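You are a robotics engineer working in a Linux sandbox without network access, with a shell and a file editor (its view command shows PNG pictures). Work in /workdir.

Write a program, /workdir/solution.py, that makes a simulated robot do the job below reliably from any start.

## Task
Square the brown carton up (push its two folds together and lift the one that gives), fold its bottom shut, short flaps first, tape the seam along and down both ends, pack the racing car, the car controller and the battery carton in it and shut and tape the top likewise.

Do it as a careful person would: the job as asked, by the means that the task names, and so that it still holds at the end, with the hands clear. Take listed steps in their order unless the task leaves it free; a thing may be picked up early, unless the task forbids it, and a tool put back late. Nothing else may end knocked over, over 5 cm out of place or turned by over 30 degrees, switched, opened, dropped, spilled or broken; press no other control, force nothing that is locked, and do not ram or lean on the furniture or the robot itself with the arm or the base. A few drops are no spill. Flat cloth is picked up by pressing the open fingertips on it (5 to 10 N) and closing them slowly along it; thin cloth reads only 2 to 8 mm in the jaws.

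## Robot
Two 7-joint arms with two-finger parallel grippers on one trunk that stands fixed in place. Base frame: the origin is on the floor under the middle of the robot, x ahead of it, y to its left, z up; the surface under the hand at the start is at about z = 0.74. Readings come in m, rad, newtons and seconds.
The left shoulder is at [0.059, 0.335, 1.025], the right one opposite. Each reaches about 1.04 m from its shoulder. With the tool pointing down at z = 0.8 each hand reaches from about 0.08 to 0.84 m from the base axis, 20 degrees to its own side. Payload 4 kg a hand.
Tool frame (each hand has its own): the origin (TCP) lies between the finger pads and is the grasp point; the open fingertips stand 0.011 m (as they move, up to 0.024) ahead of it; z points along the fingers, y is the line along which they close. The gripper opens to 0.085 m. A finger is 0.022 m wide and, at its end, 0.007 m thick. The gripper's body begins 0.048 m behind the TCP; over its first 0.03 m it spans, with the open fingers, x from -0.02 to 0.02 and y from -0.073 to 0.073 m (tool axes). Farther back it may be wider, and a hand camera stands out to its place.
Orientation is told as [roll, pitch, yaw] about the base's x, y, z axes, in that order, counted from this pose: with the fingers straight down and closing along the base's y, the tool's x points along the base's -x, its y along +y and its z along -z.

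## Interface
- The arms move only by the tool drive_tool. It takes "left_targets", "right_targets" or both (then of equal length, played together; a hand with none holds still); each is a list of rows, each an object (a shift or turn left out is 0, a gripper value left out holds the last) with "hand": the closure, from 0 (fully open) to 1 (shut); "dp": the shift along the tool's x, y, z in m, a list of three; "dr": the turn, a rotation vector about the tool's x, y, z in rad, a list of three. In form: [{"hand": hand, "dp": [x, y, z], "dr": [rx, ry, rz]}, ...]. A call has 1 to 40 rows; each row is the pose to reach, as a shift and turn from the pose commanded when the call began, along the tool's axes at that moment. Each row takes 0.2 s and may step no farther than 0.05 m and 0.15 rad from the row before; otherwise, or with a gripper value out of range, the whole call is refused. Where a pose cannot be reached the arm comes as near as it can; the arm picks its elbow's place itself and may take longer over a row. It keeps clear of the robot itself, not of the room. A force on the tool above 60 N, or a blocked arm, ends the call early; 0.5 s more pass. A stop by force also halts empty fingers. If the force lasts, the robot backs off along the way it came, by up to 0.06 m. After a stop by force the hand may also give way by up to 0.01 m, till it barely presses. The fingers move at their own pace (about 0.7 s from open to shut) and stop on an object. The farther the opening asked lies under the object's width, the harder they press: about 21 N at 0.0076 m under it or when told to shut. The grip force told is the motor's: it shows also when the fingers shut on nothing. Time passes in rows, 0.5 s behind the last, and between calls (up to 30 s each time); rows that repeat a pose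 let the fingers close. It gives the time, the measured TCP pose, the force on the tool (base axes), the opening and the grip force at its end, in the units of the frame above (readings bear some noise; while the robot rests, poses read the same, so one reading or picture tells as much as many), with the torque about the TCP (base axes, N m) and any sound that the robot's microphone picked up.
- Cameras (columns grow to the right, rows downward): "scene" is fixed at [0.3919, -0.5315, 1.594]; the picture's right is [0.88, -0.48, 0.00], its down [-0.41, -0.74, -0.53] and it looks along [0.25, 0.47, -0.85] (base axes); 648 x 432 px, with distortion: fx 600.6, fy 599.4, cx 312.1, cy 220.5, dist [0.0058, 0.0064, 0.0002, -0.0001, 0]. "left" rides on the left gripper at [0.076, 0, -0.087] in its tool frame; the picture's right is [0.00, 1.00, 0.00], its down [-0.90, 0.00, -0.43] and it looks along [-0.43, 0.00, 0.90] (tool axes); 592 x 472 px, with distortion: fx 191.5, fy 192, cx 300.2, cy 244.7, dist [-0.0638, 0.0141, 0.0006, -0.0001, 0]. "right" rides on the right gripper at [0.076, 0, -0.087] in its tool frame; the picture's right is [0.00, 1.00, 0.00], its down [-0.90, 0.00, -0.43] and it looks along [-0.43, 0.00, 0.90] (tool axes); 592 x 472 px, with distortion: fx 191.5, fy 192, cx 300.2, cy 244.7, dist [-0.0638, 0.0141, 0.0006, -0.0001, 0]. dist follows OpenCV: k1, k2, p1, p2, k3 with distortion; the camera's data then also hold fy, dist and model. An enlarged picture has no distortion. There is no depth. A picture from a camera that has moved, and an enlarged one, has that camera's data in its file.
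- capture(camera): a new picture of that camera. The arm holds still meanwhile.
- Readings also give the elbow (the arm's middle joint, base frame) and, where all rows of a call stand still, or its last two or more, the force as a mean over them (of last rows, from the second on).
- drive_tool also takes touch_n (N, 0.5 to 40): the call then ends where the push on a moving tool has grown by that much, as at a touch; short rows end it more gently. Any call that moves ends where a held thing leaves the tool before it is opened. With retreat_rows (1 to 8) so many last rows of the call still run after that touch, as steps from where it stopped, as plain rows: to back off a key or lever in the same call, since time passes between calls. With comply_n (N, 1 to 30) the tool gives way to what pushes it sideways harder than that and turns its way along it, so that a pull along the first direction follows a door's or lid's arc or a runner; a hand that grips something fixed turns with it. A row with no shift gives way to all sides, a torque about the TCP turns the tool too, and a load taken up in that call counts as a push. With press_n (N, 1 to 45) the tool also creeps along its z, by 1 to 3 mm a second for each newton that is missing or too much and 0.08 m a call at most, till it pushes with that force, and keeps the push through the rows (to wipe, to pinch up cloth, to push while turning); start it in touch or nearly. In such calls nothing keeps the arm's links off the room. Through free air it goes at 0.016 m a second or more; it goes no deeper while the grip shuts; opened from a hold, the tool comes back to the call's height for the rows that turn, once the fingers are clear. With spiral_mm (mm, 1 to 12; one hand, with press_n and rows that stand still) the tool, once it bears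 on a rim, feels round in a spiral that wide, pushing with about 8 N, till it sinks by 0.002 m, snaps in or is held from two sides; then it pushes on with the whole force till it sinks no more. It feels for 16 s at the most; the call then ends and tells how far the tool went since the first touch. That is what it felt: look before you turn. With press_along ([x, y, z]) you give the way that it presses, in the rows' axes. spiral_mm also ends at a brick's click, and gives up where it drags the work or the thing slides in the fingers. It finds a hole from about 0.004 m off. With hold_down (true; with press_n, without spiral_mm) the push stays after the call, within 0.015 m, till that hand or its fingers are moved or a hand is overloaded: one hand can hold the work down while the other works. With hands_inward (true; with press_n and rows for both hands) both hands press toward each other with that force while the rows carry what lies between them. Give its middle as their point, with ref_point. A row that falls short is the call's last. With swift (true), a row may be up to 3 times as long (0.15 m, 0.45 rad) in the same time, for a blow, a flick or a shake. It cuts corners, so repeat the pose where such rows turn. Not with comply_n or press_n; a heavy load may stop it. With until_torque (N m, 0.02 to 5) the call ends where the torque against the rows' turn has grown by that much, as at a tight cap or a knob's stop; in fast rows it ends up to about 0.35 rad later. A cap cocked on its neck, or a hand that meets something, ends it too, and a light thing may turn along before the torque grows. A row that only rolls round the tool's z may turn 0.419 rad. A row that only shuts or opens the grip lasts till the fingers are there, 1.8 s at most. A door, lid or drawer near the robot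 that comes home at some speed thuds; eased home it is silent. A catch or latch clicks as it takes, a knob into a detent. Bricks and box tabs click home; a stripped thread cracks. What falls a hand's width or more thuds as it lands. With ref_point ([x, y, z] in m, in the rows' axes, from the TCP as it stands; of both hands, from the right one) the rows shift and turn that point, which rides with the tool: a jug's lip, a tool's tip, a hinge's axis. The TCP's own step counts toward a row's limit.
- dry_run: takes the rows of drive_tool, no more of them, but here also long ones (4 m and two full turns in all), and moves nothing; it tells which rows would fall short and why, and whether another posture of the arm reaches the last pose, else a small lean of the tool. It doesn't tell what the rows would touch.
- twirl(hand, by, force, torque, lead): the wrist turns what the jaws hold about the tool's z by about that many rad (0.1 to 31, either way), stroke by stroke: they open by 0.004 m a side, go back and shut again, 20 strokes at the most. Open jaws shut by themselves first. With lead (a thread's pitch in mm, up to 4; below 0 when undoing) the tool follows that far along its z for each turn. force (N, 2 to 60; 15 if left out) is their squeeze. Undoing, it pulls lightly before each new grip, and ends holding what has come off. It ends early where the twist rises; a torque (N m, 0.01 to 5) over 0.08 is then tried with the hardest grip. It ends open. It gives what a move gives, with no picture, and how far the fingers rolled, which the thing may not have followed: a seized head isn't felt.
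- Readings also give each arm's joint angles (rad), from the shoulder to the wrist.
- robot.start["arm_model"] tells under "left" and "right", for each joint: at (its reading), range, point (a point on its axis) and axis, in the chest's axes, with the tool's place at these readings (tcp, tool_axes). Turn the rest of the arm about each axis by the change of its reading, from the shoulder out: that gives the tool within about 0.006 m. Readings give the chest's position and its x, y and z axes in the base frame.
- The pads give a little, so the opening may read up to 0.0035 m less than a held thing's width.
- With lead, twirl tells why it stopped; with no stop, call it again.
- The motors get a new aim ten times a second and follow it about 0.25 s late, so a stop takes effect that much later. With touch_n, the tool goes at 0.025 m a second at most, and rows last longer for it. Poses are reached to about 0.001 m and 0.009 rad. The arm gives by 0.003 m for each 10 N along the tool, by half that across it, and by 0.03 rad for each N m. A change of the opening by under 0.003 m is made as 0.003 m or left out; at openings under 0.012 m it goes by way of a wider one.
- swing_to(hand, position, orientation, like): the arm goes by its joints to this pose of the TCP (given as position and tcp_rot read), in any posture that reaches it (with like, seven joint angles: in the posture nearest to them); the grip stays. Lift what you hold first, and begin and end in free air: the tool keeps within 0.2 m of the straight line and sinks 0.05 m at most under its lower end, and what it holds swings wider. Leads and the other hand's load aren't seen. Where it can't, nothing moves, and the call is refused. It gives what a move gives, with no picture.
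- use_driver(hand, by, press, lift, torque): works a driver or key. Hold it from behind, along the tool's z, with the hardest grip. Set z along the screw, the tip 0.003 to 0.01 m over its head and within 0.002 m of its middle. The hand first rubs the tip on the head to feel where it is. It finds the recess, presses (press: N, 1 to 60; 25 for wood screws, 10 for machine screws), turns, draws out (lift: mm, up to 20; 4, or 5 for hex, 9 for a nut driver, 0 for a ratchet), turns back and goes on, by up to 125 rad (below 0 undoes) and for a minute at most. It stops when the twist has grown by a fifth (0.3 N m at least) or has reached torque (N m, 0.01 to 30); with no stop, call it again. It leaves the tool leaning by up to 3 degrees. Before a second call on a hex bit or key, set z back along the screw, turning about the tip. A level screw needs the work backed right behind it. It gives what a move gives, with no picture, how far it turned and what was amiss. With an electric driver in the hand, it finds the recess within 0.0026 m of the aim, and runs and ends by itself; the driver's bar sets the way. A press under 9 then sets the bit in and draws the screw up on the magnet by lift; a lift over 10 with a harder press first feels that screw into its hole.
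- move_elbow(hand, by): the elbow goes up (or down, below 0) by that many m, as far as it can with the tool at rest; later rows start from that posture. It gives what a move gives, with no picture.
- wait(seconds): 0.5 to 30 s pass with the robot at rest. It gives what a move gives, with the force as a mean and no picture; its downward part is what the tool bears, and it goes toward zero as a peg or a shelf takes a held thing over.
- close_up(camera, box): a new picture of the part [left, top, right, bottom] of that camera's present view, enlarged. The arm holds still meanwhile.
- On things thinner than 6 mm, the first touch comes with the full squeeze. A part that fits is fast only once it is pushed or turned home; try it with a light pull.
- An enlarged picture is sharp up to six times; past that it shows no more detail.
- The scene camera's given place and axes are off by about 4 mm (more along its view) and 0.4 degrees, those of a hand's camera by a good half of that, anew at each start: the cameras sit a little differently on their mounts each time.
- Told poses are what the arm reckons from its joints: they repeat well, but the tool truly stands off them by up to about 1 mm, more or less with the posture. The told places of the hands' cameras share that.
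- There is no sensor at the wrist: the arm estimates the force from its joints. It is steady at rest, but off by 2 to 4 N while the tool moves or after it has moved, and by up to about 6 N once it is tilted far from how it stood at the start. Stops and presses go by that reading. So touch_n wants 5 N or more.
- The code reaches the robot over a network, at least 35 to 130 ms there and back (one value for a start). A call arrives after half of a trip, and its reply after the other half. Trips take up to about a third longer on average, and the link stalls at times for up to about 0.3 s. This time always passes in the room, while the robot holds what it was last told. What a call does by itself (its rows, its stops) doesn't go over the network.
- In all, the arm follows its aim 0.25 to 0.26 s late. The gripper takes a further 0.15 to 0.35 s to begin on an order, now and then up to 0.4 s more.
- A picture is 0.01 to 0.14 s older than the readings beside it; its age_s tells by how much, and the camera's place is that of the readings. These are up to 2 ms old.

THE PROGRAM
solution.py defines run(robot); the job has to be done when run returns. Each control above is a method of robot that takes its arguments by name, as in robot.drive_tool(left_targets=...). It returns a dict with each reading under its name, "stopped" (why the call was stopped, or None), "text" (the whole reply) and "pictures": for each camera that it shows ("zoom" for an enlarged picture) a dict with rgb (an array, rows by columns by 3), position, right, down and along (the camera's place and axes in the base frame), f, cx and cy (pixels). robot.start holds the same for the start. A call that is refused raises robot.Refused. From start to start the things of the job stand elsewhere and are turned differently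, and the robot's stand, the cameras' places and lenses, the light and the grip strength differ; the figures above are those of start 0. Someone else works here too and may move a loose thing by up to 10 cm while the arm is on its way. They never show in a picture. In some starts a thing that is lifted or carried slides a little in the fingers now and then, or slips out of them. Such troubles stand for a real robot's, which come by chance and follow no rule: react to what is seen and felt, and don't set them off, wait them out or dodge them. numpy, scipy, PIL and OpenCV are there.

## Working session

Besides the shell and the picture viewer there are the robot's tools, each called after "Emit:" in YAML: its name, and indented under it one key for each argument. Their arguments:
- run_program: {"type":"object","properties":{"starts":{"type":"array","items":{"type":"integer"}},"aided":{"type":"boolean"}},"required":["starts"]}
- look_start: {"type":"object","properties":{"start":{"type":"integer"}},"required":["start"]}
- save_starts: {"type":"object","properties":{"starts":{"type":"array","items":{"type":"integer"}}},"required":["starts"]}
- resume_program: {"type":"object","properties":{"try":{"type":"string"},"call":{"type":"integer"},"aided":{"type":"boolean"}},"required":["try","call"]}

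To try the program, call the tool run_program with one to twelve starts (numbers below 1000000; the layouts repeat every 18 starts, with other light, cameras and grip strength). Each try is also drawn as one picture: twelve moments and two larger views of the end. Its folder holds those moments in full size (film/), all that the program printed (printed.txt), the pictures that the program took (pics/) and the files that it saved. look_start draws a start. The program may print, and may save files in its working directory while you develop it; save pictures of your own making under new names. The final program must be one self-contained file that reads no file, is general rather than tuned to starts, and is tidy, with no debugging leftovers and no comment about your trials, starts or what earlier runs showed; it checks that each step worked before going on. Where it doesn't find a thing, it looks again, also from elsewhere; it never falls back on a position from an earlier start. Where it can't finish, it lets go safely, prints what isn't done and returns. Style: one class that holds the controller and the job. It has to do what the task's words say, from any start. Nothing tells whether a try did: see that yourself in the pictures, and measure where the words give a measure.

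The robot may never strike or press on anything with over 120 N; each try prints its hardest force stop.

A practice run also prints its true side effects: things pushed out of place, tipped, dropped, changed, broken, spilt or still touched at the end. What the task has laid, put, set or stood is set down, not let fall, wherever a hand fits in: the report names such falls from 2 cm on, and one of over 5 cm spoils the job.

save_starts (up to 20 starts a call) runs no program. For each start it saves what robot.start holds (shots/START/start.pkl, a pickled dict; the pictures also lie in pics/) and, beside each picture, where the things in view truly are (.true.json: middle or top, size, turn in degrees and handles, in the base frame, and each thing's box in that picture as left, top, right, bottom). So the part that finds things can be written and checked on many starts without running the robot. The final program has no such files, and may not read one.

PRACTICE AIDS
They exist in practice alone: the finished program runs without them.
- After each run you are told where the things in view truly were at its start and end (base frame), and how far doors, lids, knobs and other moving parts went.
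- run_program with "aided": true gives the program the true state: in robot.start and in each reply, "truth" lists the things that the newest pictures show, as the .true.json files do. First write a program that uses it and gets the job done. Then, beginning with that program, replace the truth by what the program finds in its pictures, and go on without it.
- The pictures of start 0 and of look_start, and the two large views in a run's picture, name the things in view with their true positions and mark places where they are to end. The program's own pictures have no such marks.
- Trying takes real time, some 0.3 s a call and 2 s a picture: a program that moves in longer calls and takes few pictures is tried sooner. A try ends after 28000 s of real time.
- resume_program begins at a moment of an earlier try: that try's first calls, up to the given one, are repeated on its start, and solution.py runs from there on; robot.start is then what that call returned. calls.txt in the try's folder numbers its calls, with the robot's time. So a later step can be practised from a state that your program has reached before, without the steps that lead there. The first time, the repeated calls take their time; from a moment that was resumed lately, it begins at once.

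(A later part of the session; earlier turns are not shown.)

View /workdir/tmp/scene_a.png

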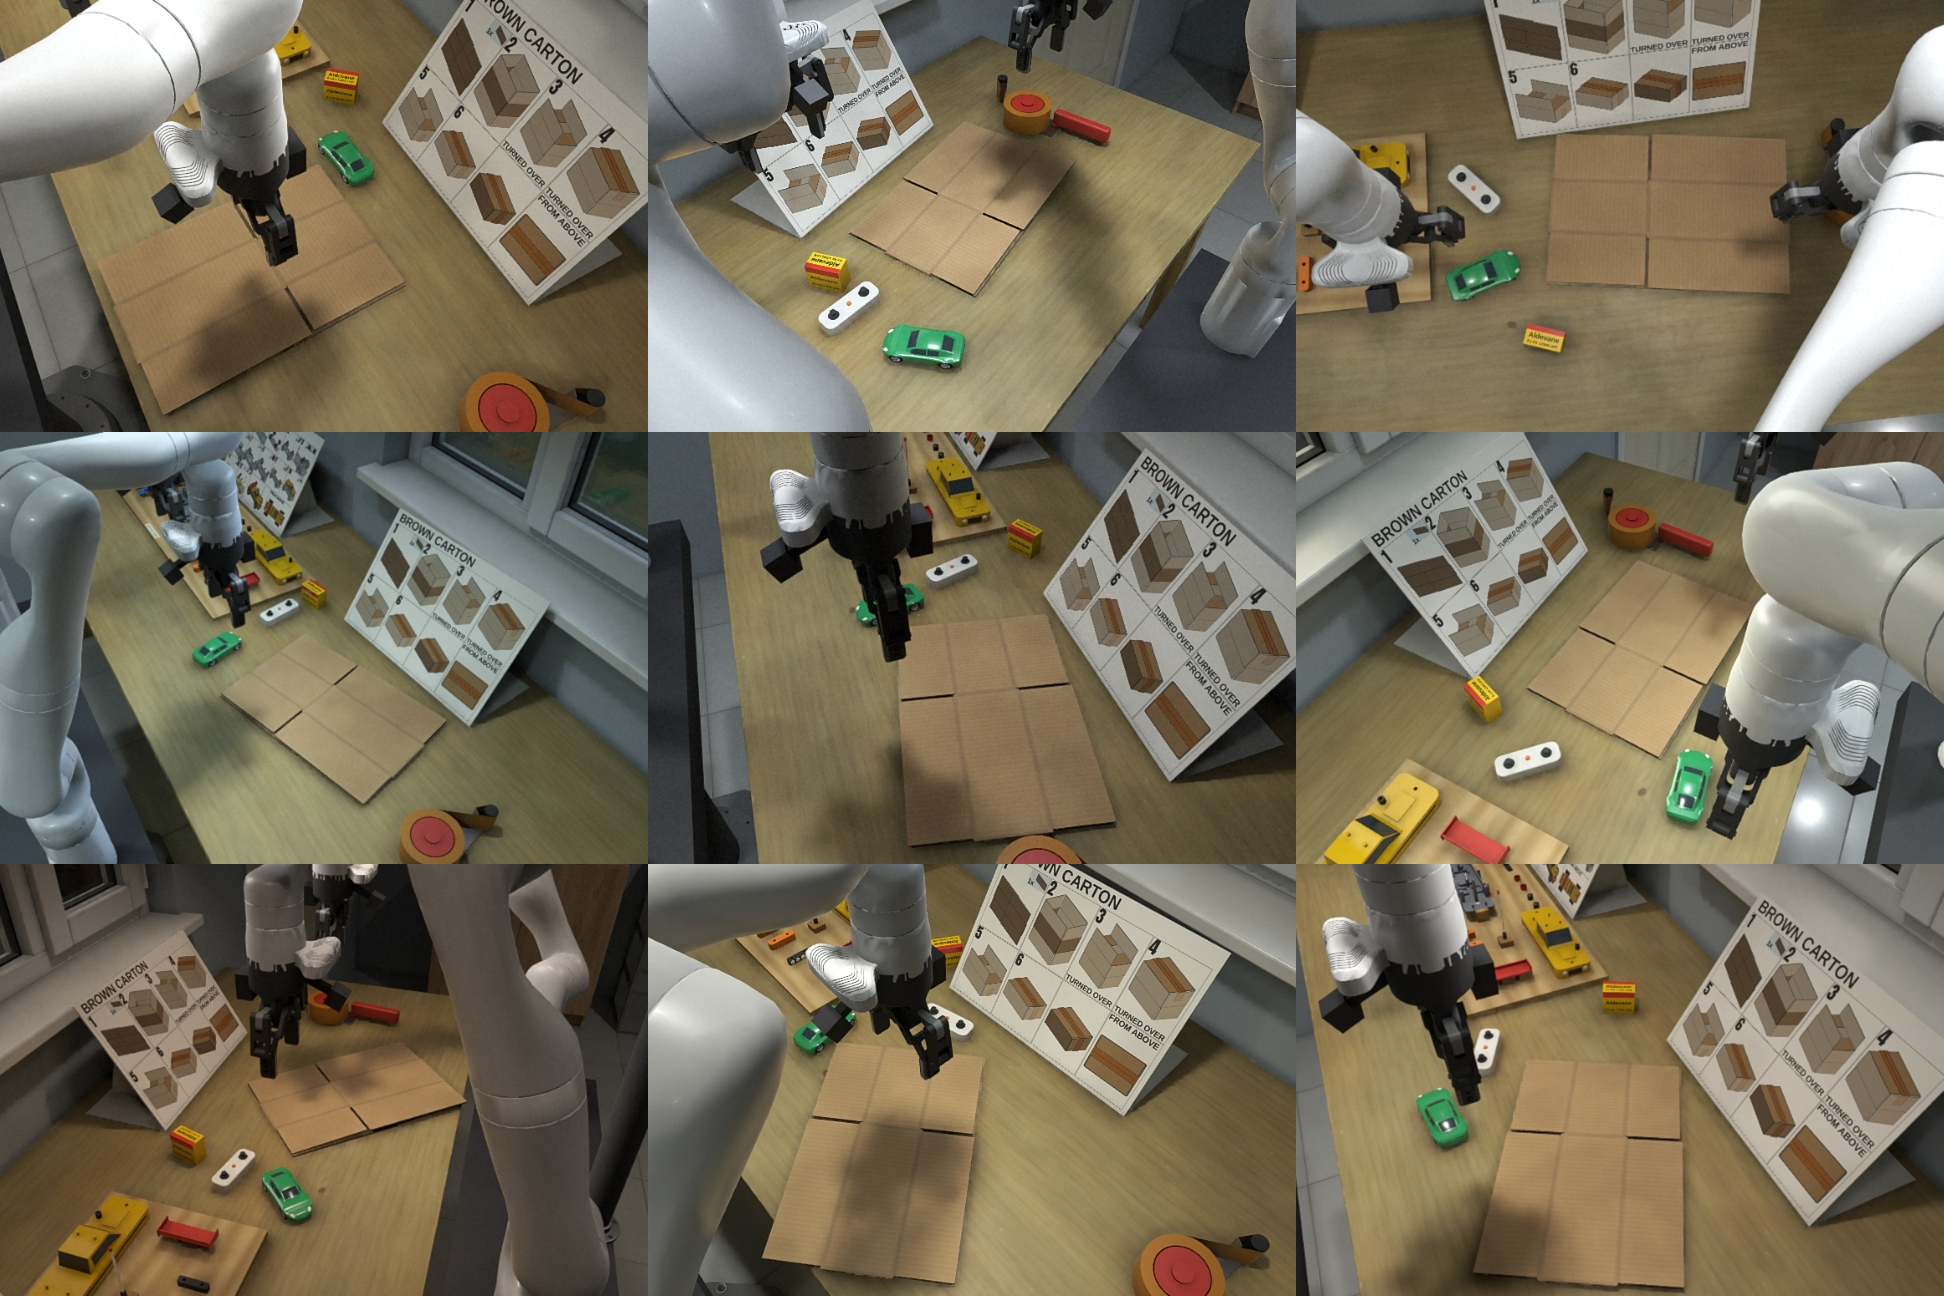

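View /workdir/tmp/right_a.png

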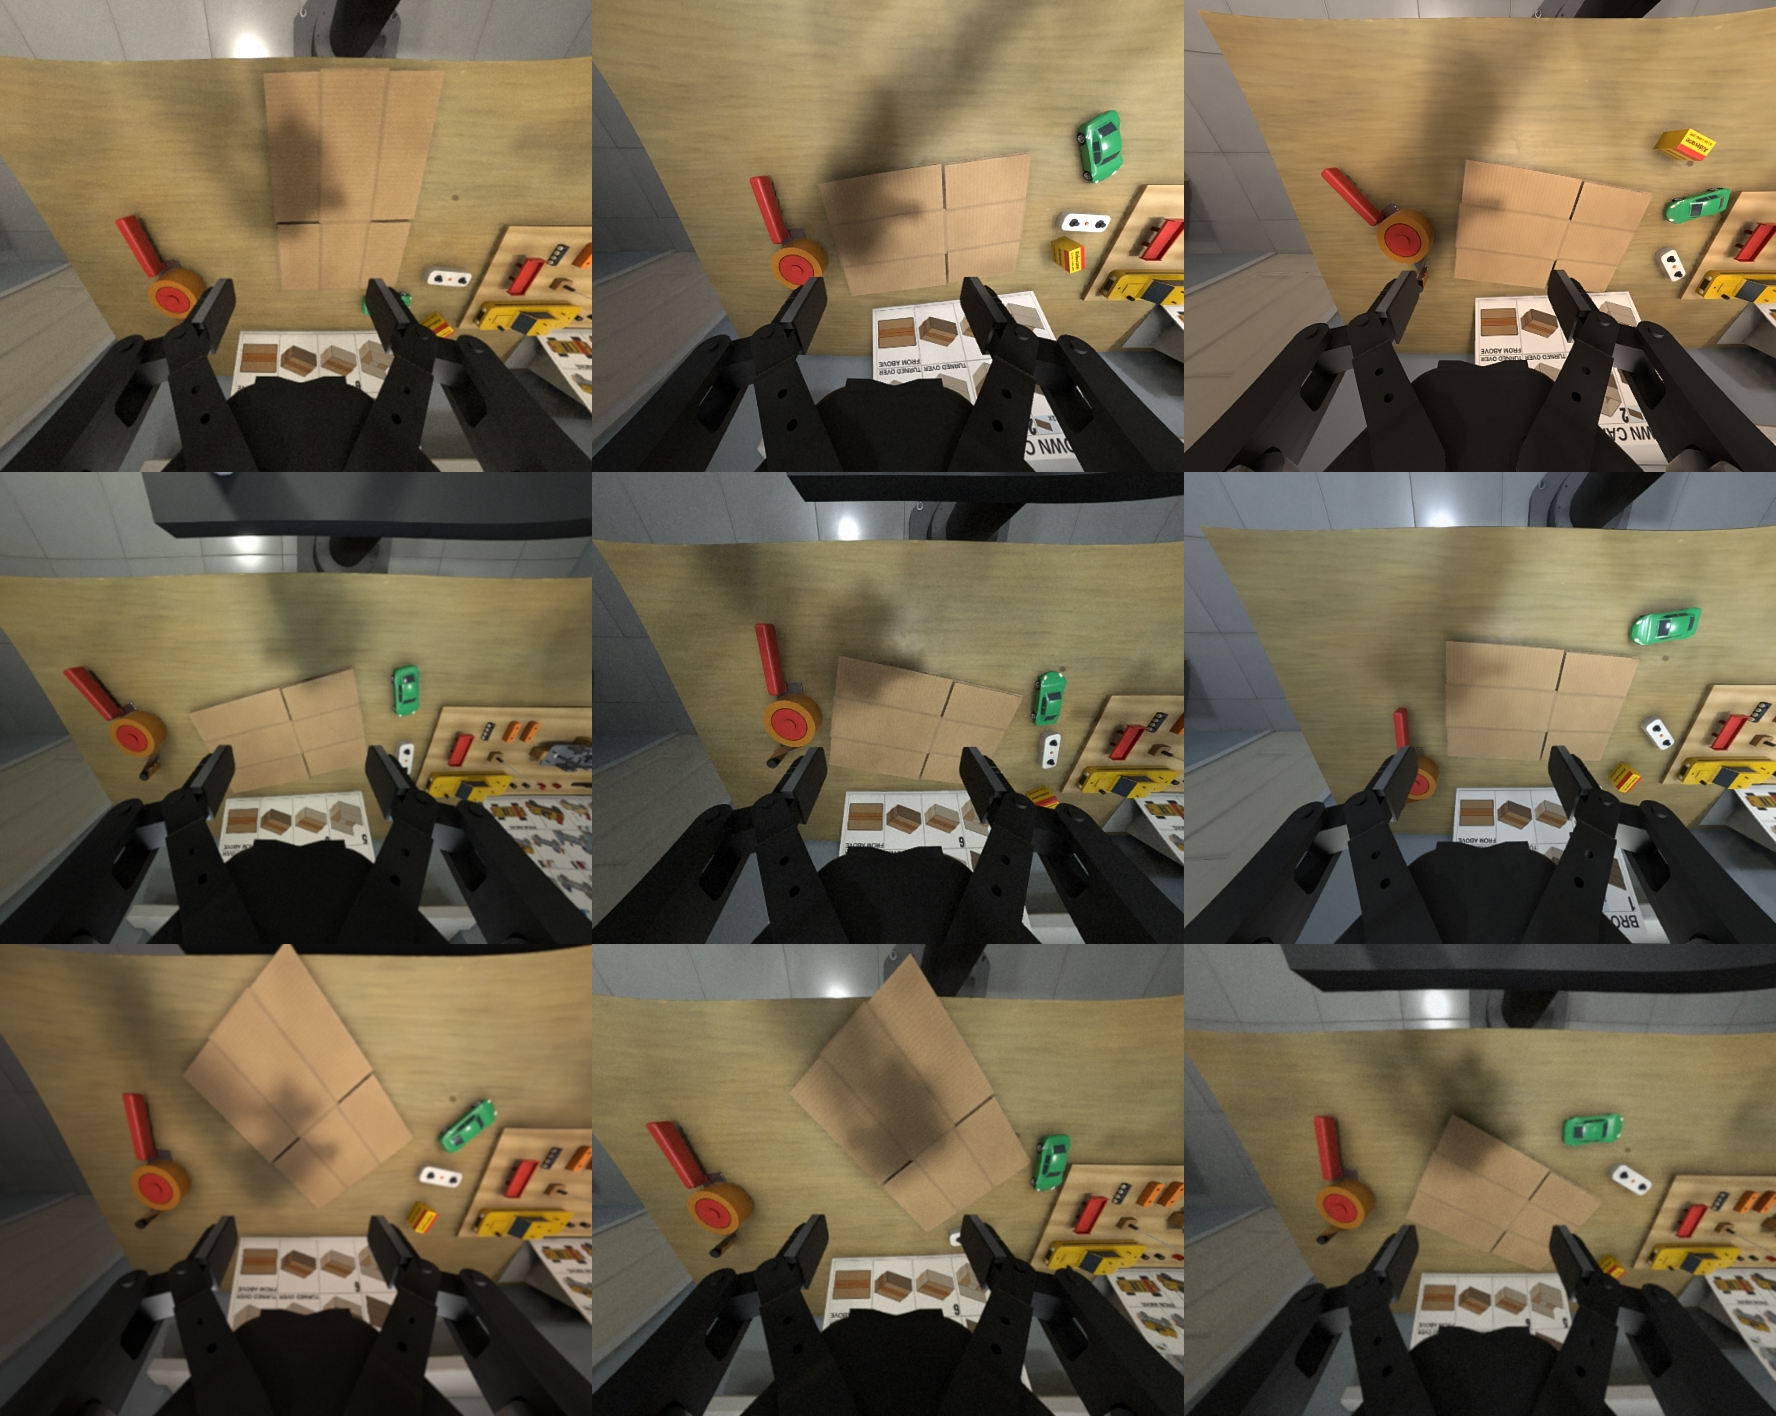

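```bash
cd /workdir; python3 -c "
import json,pickle
import numpy as np
for s in range(18):
    T={}
    for c in ('scene','right','left'):
        for t in json.load(open(f'shots/{s}/pics/000_{c}.true.json'))['things']: T[t['name']]=t
    d=pickle.load(open(f'shots/{s}/start.pkl','rb'))
    print('---',s,'chest',d['chest position'],'scene',d['pictures']['scene']['position'], 'sh',d['arm_model']['left']['point'][1])
    for n in ('racing car','car controller','battery carton','red tape gun'):
        t=T.get(n)
        if t: print('  ',n,t['centre'],t['size'],t['yaw'],t.get('handles',''))
    t=T['brown carton inside']; print('   inside',t['top'],t['size'],t['yaw'])
    for n in T:
        if 'wall' in n: t=T[n];print('  ',n,t['centre'],t['pivot'],t['axis'],t['now'])
    print('   ',[n[13:] for n in T if 'flap' in n],[n for n in T if 'carton' not in n])
"
```

```text
--- 0 chest [0.0001, -0.0001, 1.0248] scene [ 0.3919 -0.5315  1.594 ] sh [0.0594, 0.3353, 0.0]
   racing car [0.758, 0.018, 0.758] [0.122, 0.055, 0.036] 94.0 
   car controller [0.68, 0.145, 0.756] [0.104, 0.038, 0.032] -96.0 
   battery carton [0.83, 0.157, 0.766] [0.06, 0.032, 0.053] -42.0 
   red tape gun [0.679, -0.491, 0.769] [0.307, 0.125, 0.058] 10.0 [[0.59, -0.524, 0.769]]
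   inside [0.597, -0.063, 0.828] [0.228, 0.158] -178.0
   brown carton back wall [0.428, -0.112, 0.752] [0.308, -0.115, 0.75] [-0.03, 1.0, 0.0] 178.0
   brown carton left wall [0.633, -0.106, 0.749] [0.548, -0.108, 0.75] [-0.03, 1.0, 0.0] 2.0
    ['back top flap', 'front top flap', 'left top flap', 'back bottom flap', 'front bottom flap', 'left bottom flap'] ['racing car', 'car controller', 'spoiler', 'lamp bar', 'red tape gun']
--- 1 chest [-0.0002, -0.0, 1.0247] scene [0.0827 0.2865 1.4402] sh [0.0622, 0.3349, 0.0]
   racing car [0.396, 0.012, 0.758] [0.122, 0.055, 0.036] 32.0 
   car controller [0.534, 0.037, 0.756] [0.104, 0.038, 0.032] -92.0 
   battery carton [0.606, 0.02, 0.766] [0.06, 0.032, 0.053] 26.0 
   red tape gun [0.594, -0.586, 0.769] [0.307, 0.125, 0.058] 5.0 [[0.503, -0.611, 0.769]]
   inside [0.508, -0.217, 0.828] [0.228, 0.158] -81.0
   brown carton back wall [0.578, -0.378, 0.752] [0.596, -0.497, 0.75] [-0.99, -0.15, 0.0] 178.0
   brown carton left wall [0.547, -0.175, 0.749] [0.56, -0.259, 0.75] [-0.99, -0.15, 0.0] 2.0
    ['back bottom flap', 'front bottom flap', 'back top flap', 'left bottom flap', 'left top flap'] ['racing car', 'car controller', 'spoiler', 'red tape gun', 'truck body', 'lamp bar']
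--- 2 chest [0.0001, 0.0001, 1.0248] scene [ 0.358  -0.1458  1.7477] sh [0.0611, 0.3353, 0.0]
   racing car [0.537, 0.05, 0.758] [0.122, 0.055, 0.036] -73.0 
   car controller [0.688, 0.058, 0.756] [0.104, 0.038, 0.032] -138.0 
   battery carton [0.421, -0.045, 0.766] [0.06, 0.032, 0.053] -109.0 
   red tape gun [0.578, -0.612, 0.769] [0.307, 0.125, 0.058] 36.0 [[0.512, -0.68, 0.769]]
   inside [0.585, -0.181, 0.828] [0.228, 0.158] -99.0
   brown carton back wall [0.604, -0.355, 0.752] [0.586, -0.474, 0.75] [-0.99, 0.15, 0.0] 178.0
   brown carton left wall [0.635, -0.153, 0.749] [0.622, -0.237, 0.75] [-0.99, 0.15, 0.0] 2.0
    ['back bottom flap', 'left bottom flap', 'back top flap', 'front bottom flap'] ['racing car', 'car controller', 'spoiler', 'lamp bar', 'red tape gun', 'aerial tube', 'bumper', 'truck body']
--- 3 chest [-0.0, -0.0001, 1.0249] scene [ 0.1306 -0.9439  1.7238] sh [0.0602, 0.3354, 0.0]
   racing car [0.471, 0.037, 0.758] [0.122, 0.055, 0.036] 15.0 
   car controller [0.657, 0.078, 0.756] [0.104, 0.038, 0.032] 9.0 
   battery carton [0.759, 0.078, 0.766] [0.06, 0.032, 0.053] -78.0 
   inside [0.535, -0.178, 0.828] [0.228, 0.158] -74.0
   brown carton left wall [0.569, -0.132, 0.749] [0.592, -0.214, 0.75] [-0.96, -0.27, 0.0] 2.0
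   brown carton back wall [0.625, -0.329, 0.752] [0.658, -0.445, 0.75] [-0.96, -0.27, 0.0] 178.0
    ['left bottom flap', 'front bottom flap', 'back bottom flap', 'right bottom flap'] ['racing car', 'car controller', 'spoiler', 'lamp bar', 'bumper', 'aerial tube']
--- 4 chest [-0.0001, -0.0001, 1.0247] scene [ 0.3848 -0.7532  1.4816] sh [0.0606, 0.3353, 0.0]
   racing car [0.516, 0.039, 0.758] [0.122, 0.055, 0.036] -170.0 
   car controller [0.652, 0.093, 0.756] [0.104, 0.038, 0.032] 15.0 
   battery carton [0.813, 0.122, 0.766] [0.06, 0.032, 0.053] 119.0 
   inside [0.575, -0.148, 0.828] [0.228, 0.158] -102.0
   brown carton back wall [0.583, -0.323, 0.752] [0.558, -0.441, 0.75] [-0.98, 0.21, 0.0] 178.0
   brown carton right wall [0.576, -0.358, 0.745] [0.594, -0.274, 0.743] [-0.98, 0.21, 0.0] 2.0
   brown carton left wall [0.626, -0.123, 0.749] [0.608, -0.206, 0.75] [-0.98, 0.21, 0.0] 2.0
    ['back bottom flap', 'right bottom flap', 'left bottom flap', 'front bottom flap'] ['racing car', 'car controller', 'spoiler', 'lamp bar', 'aerial tube', 'bumper']
--- 5 chest [0.0002, 0.0, 1.0249] scene [0.3779 0.3096 1.5024] sh [0.0622, 0.3349, 0.0]
   racing car [0.44, -0.079, 0.758] [0.122, 0.055, 0.036] -80.0 
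   car controller [0.681, 0.005, 0.756] [0.104, 0.038, 0.032] -133.0 
   battery carton [0.808, -0.051, 0.766] [0.06, 0.032, 0.053] -20.0 
   red tape gun [0.763, -0.611, 0.769] [0.307, 0.125, 0.058] -6.0 [[0.668, -0.619, 0.769]]
   inside [0.583, -0.225, 0.828] [0.228, 0.158] -94.0
   brown carton back wall [0.616, -0.397, 0.752] [0.608, -0.517, 0.75] [-1.0, 0.07, 0.0] 178.0
   brown carton left wall [0.629, -0.193, 0.749] [0.624, -0.277, 0.75] [-1.0, 0.07, 0.0] 2.0
    ['back bottom flap', 'back top flap', 'left bottom flap', 'front bottom flap', 'front top flap'] ['racing car', 'car controller', 'spoiler', 'lamp bar', 'red tape gun', 'bumper']
--- 6 chest [0.0001, -0.0001, 1.0248] scene [0.1644 0.8129 1.5203] sh [0.0597, 0.3354, 0.0]
   racing car [0.453, 0.103, 0.758] [0.122, 0.055, 0.036] 137.0 
   car controller [0.568, 0.074, 0.756] [0.104, 0.038, 0.032] -101.0 
   battery carton [0.674, 0.051, 0.766] [0.06, 0.032, 0.053] -16.0 
   inside [0.456, -0.152, 0.828] [0.228, 0.158] -138.0
   brown carton left wall [0.512, -0.162, 0.749] [0.448, -0.219, 0.75] [-0.67, 0.74, 0.0] 2.0
   brown carton back wall [0.359, -0.299, 0.752] [0.27, -0.379, 0.75] [-0.67, 0.74, 0.0] 178.0
    ['left top flap', 'front top flap', 'back top flap', 'left bottom flap', 'front bottom flap', 'back bottom flap', 'right bottom flap'] ['racing car', 'car controller', 'spoiler', 'lamp bar']
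--- 7 chest [0.0001, -0.0001, 1.0248] scene [ 0.2723 -0.5569  1.5605] sh [0.0592, 0.3353, 0.0]
   racing car [0.557, 0.139, 0.758] [0.122, 0.055, 0.036] 8.0 
   car controller [0.733, 0.003, 0.756] [0.104, 0.038, 0.032] 105.0 
   battery carton [0.844, 0.135, 0.766] [0.06, 0.032, 0.053] 151.0 
   inside [0.525, -0.042, 0.828] [0.228, 0.158] -139.0
   brown carton back wall [0.426, -0.187, 0.752] [0.335, -0.266, 0.75] [-0.65, 0.76, 0.0] 178.0
   brown carton right wall [0.399, -0.21, 0.745] [0.464, -0.154, 0.743] [-0.65, 0.76, 0.0] 2.0
   brown carton left wall [0.581, -0.053, 0.749] [0.517, -0.108, 0.75] [-0.65, 0.76, 0.0] 2.0
    ['back top flap', 'right top flap', 'front top flap', 'left top flap', 'back bottom flap', 'right bottom flap', 'front bottom flap'] ['racing car', 'car controller', 'spoiler', 'lamp bar']
--- 8 chest [-0.0, -0.0001, 1.0248] scene [ 0.3933 -0.6138  1.4913] sh [0.0573, 0.3346, 0.0]
   racing car [0.407, 0.065, 0.758] [0.122, 0.055, 0.036] 96.0 
   car controller [0.515, 0.179, 0.756] [0.104, 0.038, 0.032] -117.0 
   battery carton [0.787, 0.203, 0.766] [0.06, 0.032, 0.053] -27.0 
   inside [0.599, -0.01, 0.828] [0.228, 0.158] -119.0
   brown carton back wall [0.557, -0.18, 0.752] [0.499, -0.286, 0.75] [-0.88, 0.48, 0.0] 178.0
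   brown carton right wall [0.54, -0.211, 0.745] [0.581, -0.137, 0.743] [-0.88, 0.48, 0.0] 2.0
    ['back bottom flap', 'right bottom flap', 'left bottom flap', 'front bottom flap', 'back top flap', 'right top flap'] ['racing car', 'car controller', 'spoiler', 'lamp bar', 'aerial tube', 'bumper']
--- 9 chest [0.0, 0.0, 1.0249] scene [ 0.2903 -0.1855  1.7073] sh [0.0612, 0.3352, 0.0]
   racing car [0.49, -0.033, 0.758] [0.122, 0.055, 0.036] -116.0 
   car controller [0.821, 0.06, 0.756] [0.104, 0.038, 0.032] 111.0 
   battery carton [0.692, 0.096, 0.766] [0.06, 0.032, 0.053] 150.0 
   red tape gun [0.514, -0.572, 0.769] [0.307, 0.125, 0.058] -3.0 [[0.419, -0.585, 0.769]]
   inside [0.614, -0.191, 0.828] [0.228, 0.158] -108.0
   brown carton back wall [0.602, -0.366, 0.752] [0.564, -0.48, 0.75] [-0.95, 0.32, 0.0] 178.0
   brown carton left wall [0.667, -0.172, 0.749] [0.64, -0.252, 0.75] [-0.95, 0.32, 0.0] 2.0
    ['back bottom flap', 'right bottom flap', 'back top flap', 'front bottom flap', 'left bottom flap'] ['racing car', 'car controller', 'spoiler', 'red tape gun', 'lamp bar', 'bumper', 'aerial tube']
--- 10 chest [-0.0001, -0.0001, 1.0247] scene [ 0.3481 -0.7695  1.47  ] sh [0.0607, 0.3353, 0.0]
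   racing car [0.462, -0.02, 0.758] [0.122, 0.055, 0.036] 88.0 
   car controller [0.622, 0.029, 0.756] [0.104, 0.038, 0.032] 127.0 
   battery carton [0.763, 0.071, 0.766] [0.06, 0.032, 0.053] 60.0 
   inside [0.606, -0.168, 0.828] [0.228, 0.158] -93.0
   brown carton back wall [0.641, -0.341, 0.752] [0.633, -0.46, 0.75] [-1.0, 0.06, 0.0] 178.0
   brown carton right wall [0.639, -0.376, 0.745] [0.644, -0.291, 0.743] [-1.0, 0.06, 0.0] 2.0
   brown carton left wall [0.653, -0.136, 0.749] [0.648, -0.221, 0.75] [-1.0, 0.06, 0.0] 2.0
    ['back bottom flap', 'right bottom flap', 'front bottom flap', 'left bottom flap'] ['racing car', 'car controller', 'spoiler', 'lamp bar', 'bumper', 'aerial tube']
--- 11 chest [0.0001, 0.0, 1.0248] scene [0.215  0.3231 1.5231] sh [0.0591, 0.3353, 0.0]
   racing car [0.54, 0.094, 0.758] [0.122, 0.055, 0.036] -82.0 
   car controller [0.428, -0.005, 0.756] [0.104, 0.038, 0.032] -64.0 
   battery carton [0.672, 0.124, 0.766] [0.06, 0.032, 0.053] -89.0 
   red tape gun [0.654, -0.524, 0.769] [0.307, 0.125, 0.058] -1.0 [[0.561, -0.54, 0.769]]
   inside [0.6, -0.11, 0.828] [0.228, 0.158] -123.0
   brown carton back wall [0.545, -0.277, 0.752] [0.48, -0.377, 0.75] [-0.84, 0.54, 0.0] 178.0
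    ['back top flap', 'right bottom flap', 'back bottom flap', 'left bottom flap'] ['racing car', 'car controller', 'spoiler', 'lamp bar', 'aerial tube', 'bumper', 'red tape gun', 'truck body']
--- 12 chest [0.0002, -0.0, 1.0247] scene [ 0.4133 -0.7102  1.4785] sh [0.0583, 0.3351, 0.0]
   racing car [0.404, 0.167, 0.758] [0.122, 0.055, 0.036] -7.0 
   car controller [0.655, 0.143, 0.756] [0.104, 0.038, 0.032] 49.0 
   battery carton [0.773, 0.119, 0.766] [0.06, 0.032, 0.053] 118.0 
   inside [0.485, -0.025, 0.828] [0.228, 0.158] -149.0
   brown carton left wall [0.538, -0.045, 0.749] [0.465, -0.089, 0.75] [-0.52, 0.85, 0.0] 2.0
   brown carton back wall [0.363, -0.151, 0.752] [0.26, -0.213, 0.75] [-0.52, 0.85, 0.0] 178.0
   brown carton right wall [0.332, -0.169, 0.745] [0.405, -0.125, 0.743] [-0.52, 0.85, 0.0] 2.0
    ['front top flap', 'left top flap', 'back top flap', 'right top flap', 'front bottom flap'] ['racing car', 'car controller', 'spoiler', 'lamp bar', 'aerial tube', 'bumper']
--- 13 chest [0.0003, -0.0001, 1.0248] scene [ 0.3765 -0.7359  1.4713] sh [0.0601, 0.3354, 0.0]
   racing car [0.596, 0.073, 0.758] [0.122, 0.055, 0.036] 126.0 
   car controller [0.718, 0.102, 0.756] [0.104, 0.038, 0.032] 115.0 
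   battery carton [0.861, 0.111, 0.766] [0.06, 0.032, 0.053] 143.0 
   inside [0.608, -0.146, 0.828] [0.228, 0.158] -82.0
   brown carton back wall [0.677, -0.308, 0.752] [0.694, -0.426, 0.75] [-0.99, -0.15, 0.0] 178.0
   brown carton left wall [0.647, -0.105, 0.749] [0.659, -0.189, 0.75] [-0.99, -0.15, 0.0] 2.0
   brown carton right wall [0.682, -0.343, 0.745] [0.67, -0.258, 0.743] [-0.99, -0.15, 0.0] 2.0
    ['back bottom flap', 'front bottom flap', 'left bottom flap', 'right bottom flap', 'back top flap', 'left top flap'] ['racing car', 'car controller', 'spoiler', 'lamp bar']
--- 14 chest [0.0001, 0.0001, 1.0249] scene [-0.1758  0.4228  2.2213] sh [0.0642, 0.3334, 0.0]
   racing car [0.476, -0.004, 0.758] [0.122, 0.055, 0.036] 29.0 
   car controller [0.72, 0.024, 0.756] [0.104, 0.038, 0.032] -158.0 
   battery carton [0.691, -0.064, 0.766] [0.06, 0.032, 0.053] 147.0 
   red tape gun [0.571, -0.628, 0.769] [0.307, 0.125, 0.058] 25.0 [[0.493, -0.682, 0.769]]
   inside [0.485, -0.299, 0.828] [0.228, 0.158] -137.0
   brown carton back wall [0.392, -0.448, 0.752] [0.305, -0.531, 0.75] [-0.69, 0.73, 0.0] 178.0
   brown carton left wall [0.541, -0.307, 0.749] [0.479, -0.366, 0.75] [-0.69, 0.73, 0.0] 2.0
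    ['back top flap', 'back bottom flap', 'right bottom flap', 'front top flap', 'left top flap', 'front bottom flap', 'left bottom flap'] ['racing car', 'car controller', 'spoiler', 'red tape gun', 'lamp bar']
--- 15 chest [0.0001, 0.0, 1.025] scene [ 0.4073 -0.5982  1.594 ] sh [0.0582, 0.3351, 0.0]
   racing car [0.47, 0.202, 0.758] [0.122, 0.055, 0.036] -168.0 
   car controller [0.624, 0.055, 0.756] [0.104, 0.038, 0.032] 161.0 
   battery carton [0.689, 0.177, 0.766] [0.06, 0.032, 0.053] -81.0 
   inside [0.556, -0.111, 0.828] [0.228, 0.158] 172.0
   brown carton left wall [0.584, -0.16, 0.749] [0.5, -0.147, 0.75] [0.15, 0.99, 0.0] 2.0
   brown carton back wall [0.382, -0.13, 0.752] [0.263, -0.113, 0.75] [0.15, 0.99, 0.0] 178.0
    ['left top flap', 'front top flap', 'back top flap', 'left bottom flap', 'front bottom flap', 'back bottom flap'] ['racing car', 'car controller', 'spoiler', 'lamp bar', 'bumper', 'aerial tube']
--- 16 chest [-0.0001, 0.0001, 1.0249] scene [ 0.1332 -0.7088  1.8226] sh [0.0577, 0.3349, 0.0]
   racing car [0.571, 0.197, 0.758] [0.122, 0.055, 0.036] -90.0 
   car controller [0.494, 0.22, 0.756] [0.104, 0.038, 0.032] 88.0 
   battery carton [0.748, 0.185, 0.766] [0.06, 0.032, 0.053] -16.0 
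   inside [0.6, -0.035, 0.828] [0.228, 0.158] -105.0
   brown carton back wall [0.6, -0.21, 0.752] [0.569, -0.326, 0.75] [-0.97, 0.26, 0.0] 178.0
   brown carton right wall [0.591, -0.244, 0.745] [0.613, -0.162, 0.743] [-0.97, 0.26, 0.0] 2.0
    ['back bottom flap', 'right bottom flap', 'front bottom flap'] ['racing car', 'car controller', 'spoiler', 'lamp bar', 'aerial tube', 'bumper', 'truck body']
--- 17 chest [0.0001, 0.0001, 1.0249] scene [0.4338 0.4986 1.4647] sh [0.0587, 0.3352, 0.0]
   racing car [0.527, 0.148, 0.758] [0.122, 0.055, 0.036] -47.0 
   car controller [0.701, 0.164, 0.756] [0.104, 0.038, 0.032] -97.0 
   battery carton [0.854, 0.141, 0.766] [0.06, 0.032, 0.053] 129.0 
   inside [0.649, -0.083, 0.828] [0.228, 0.158] -155.0
   brown carton back wall [0.514, -0.195, 0.752] [0.405, -0.245, 0.75] [-0.42, 0.91, 0.0] 178.0
    ['right bottom flap', 'back bottom flap', 'back top flap', 'front bottom flap', 'left bottom flap'] ['racing car', 'car controller', 'spoiler', 'lamp bar']
```

View /workdir/tmp/right_b.png

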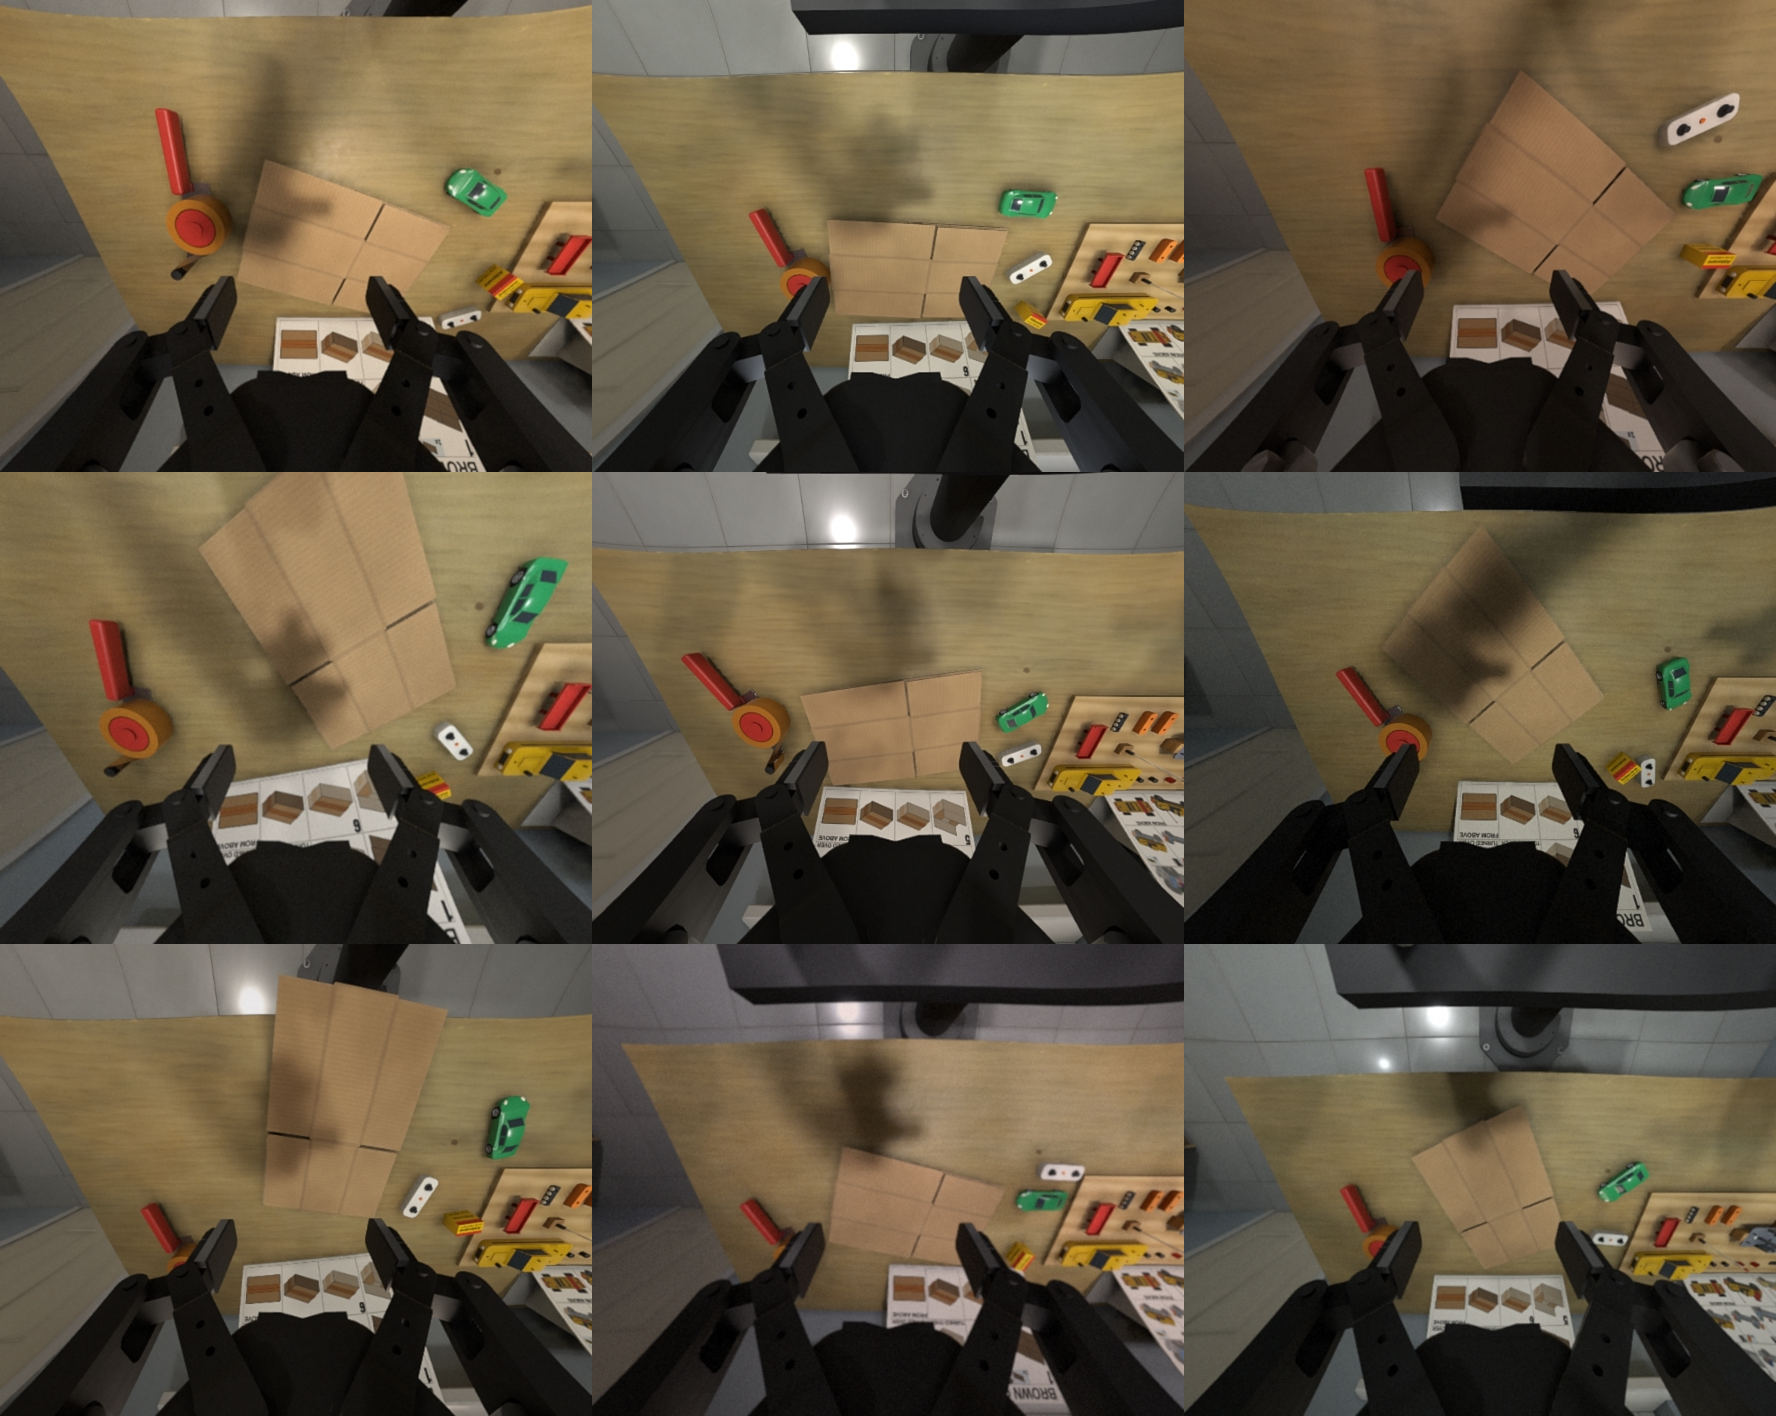

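```bash
mkdir -p /workdir/dev; cd /workdir; cat > dev/base.py <<'EOF'
import numpy as np, cv2, math
from scipy.spatial.transform import Rotation as Rot, Slerp
np.set_printoptions(precision=4, suppress=True, linewidth=160)
R0 = np.diag([-1.0, 1.0, -1.0])
def A(*v): return np.array(v, float)
def unit(v): v=np.asarray(v,float); return v/np.linalg.norm(v)
def rv(v): return Rot.from_rotvec(np.asarray(v,float)).as_matrix()
def rz(a): return rv([0,0,a])
def rpy(r,p,y): return Rot.from_euler('xyz',[r,p,y]).as_matrix()@R0
def axes(z,x):
    z=unit(z); x=np.asarray(x,float); x=unit(x-z*(x@z)); return np.column_stack([x,np.cross(z,x),z])
class Base:
    def __init__(s, robot):
        s.r=robot; s.last=robot.start; s.cmd={}; s.grip={}
        for h in ('left','right'): s.sync(h)
    def pose(s,h): return A(*s.last[h+'_position']), rpy(*s.last[h+'_tcp_rot'])
    def sync(s,h): s.cmd[h]=s.pose(h)
    def force(s,h): return A(*s.last[h+'_wrist_force'])
    def rows(s,h,poses,grips):
        p0,Rc=s.cmd[h]; out=[]
        for (p,R),g in zip(poses,grips):
            row={'dp':(Rc.T@(p-p0)).tolist(),'dr':Rot.from_matrix(Rc.T@R).as_rotvec().tolist()}
            if g is not None: row['hand']=float(g)
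            out.append(row)
        return out
    def play(s,paths,grips=None,**kw):
        grips=grips or {}
        n=max(len(v) for v in paths.values())
        paths={h:list(v)+[v[-1]]*(n-len(v)) for h,v in paths.items()}
        for i in range(0,n,40):
            a={}
            for h,v in paths.items():
                g=grips.get(h); g=g if isinstance(g,list) else [g]*n
                a[h+'_targets']=s.rows(h,v[i:i+40],g[i:i+40])
            s.last=s.r.drive_tool(**a,**kw)
            for h,v in paths.items(): s.cmd[h]=v[i:i+40][-1]
            if s.last['stopped']:
                print('STOP',s.last['stopped'])
                for h in paths: s.sync(h)
                break
        return s.last
    def line(s,a,b,step=0.04,turn=0.13,n=None):
        d=Rot.from_matrix(a[1].T@b[1]).as_rotvec()
        n=n or max(1,math.ceil(np.linalg.norm(b[0]-a[0])/step),math.ceil(np.linalg.norm(d)/turn))
        return [(a[0]+(b[0]-a[0])*k/n,a[1]@rv(d*k/n)) for k in range(1,n+1)]
    def go(s,h,p=None,R=None,grip=None,step=0.04,turn=0.13,**kw):
        c=s.cmd[h]; b=(c[0] if p is None else np.asarray(p,float), c[1] if R is None else R)
        return s.play({h:s.line(c,b,step,turn)},{h:grip},**kw)
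    def go2(s,L,Rr,grips=None,step=0.04,turn=0.13,**kw):
        t={'left':L,'right':Rr}
        t={h:(s.cmd[h][0] if v[0] is None else np.asarray(v[0],float), s.cmd[h][1] if v[1] is None else v[1]) for h,v in t.items()}
        n=max(len(s.line(s.cmd[h],t[h],step,turn)) for h in t)
        return s.play({h:s.line(s.cmd[h],t[h],n=n) for h in t},grips,**kw)
    def show(s,tag=''):
        for h in ('left','right'):
            p,R=s.pose(h)
            print(tag,h[0],'t%.1f'%s.last['t'],p,'err',(p-s.cmd[h][0])*1000,'rot',A(*s.last[h+'_tcp_rot']),'F',s.force(h),'M',A(*s.last[h+'_moment']),'w',s.last[h+'_grip_width'],s.last[h+'_grip_force'])
    def truth(s):
        t=s.last.get('truth') or []
        return {x['name']:x for x in (t['things'] if isinstance(t,dict) else t)}
    def look_pose(s,eye,target,xhint):
        al=unit(np.asarray(target)-eye); C=axes(al,xhint)
        Ct=axes([-0.4304,0,0.9027],[1,0,0]); R=C@Ct.T
        return np.asarray(eye)-R@A(0.076,0,-0.087),R
EOF
cat > dev/mk.sh <<'EOF'
#!/bin/bash
cd /workdir; cat dev/base.py "$@" > solution.py
EOF
chmod +x dev/mk.sh
cat > dev/e1.py <<'EOF'
def run(robot):
    s=Base(robot)
    print(s.last.keys()); print(s.truth().keys())
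    g=s.truth()['red tape gun']; c=A(*g['centre']); print(g)
    # card
    p,R=s.look_pose(A(0.62,-0.2,1.05),A(0.92,-0.2,0.88),[-1,0,-1])
    r=s.go('right',p,R); s.show(); print(r['text']); print(r.keys(), r['pictures'].keys())
    r=robot.capture(camera='right'); print(r['text'],r.keys())
    robot.close_up(camera='right',box=[140,100,460,340])
    for eye,xh in ((c+A(0,0,0.25),[-1,0,0]),(c+A(0.1,0.02,0.16),[0,-1,0]),(c+A(0.05,0.2,0.17),[0,1,-1]),(c+A(-0.06,0.17,0.15),[0,1,-1])):
        p,R=s.look_pose(eye,c+(A(0.08,0.02,0) if eye[0]>c[0] else 0),xh)
        s.go('right',s.cmd['right'][0]*A(1,1,0)+A(0,0,1.02))
        s.go('right',p*A(1,1,0)+A(0,0,1.02),R)
        s.go('right',p,R); s.show()
        robot.capture(camera='right')
        robot.close_up(camera='right',box=[140,100,460,340])
EOF
dev/mk.sh dev/e1.py
```

```text
(no output)
```

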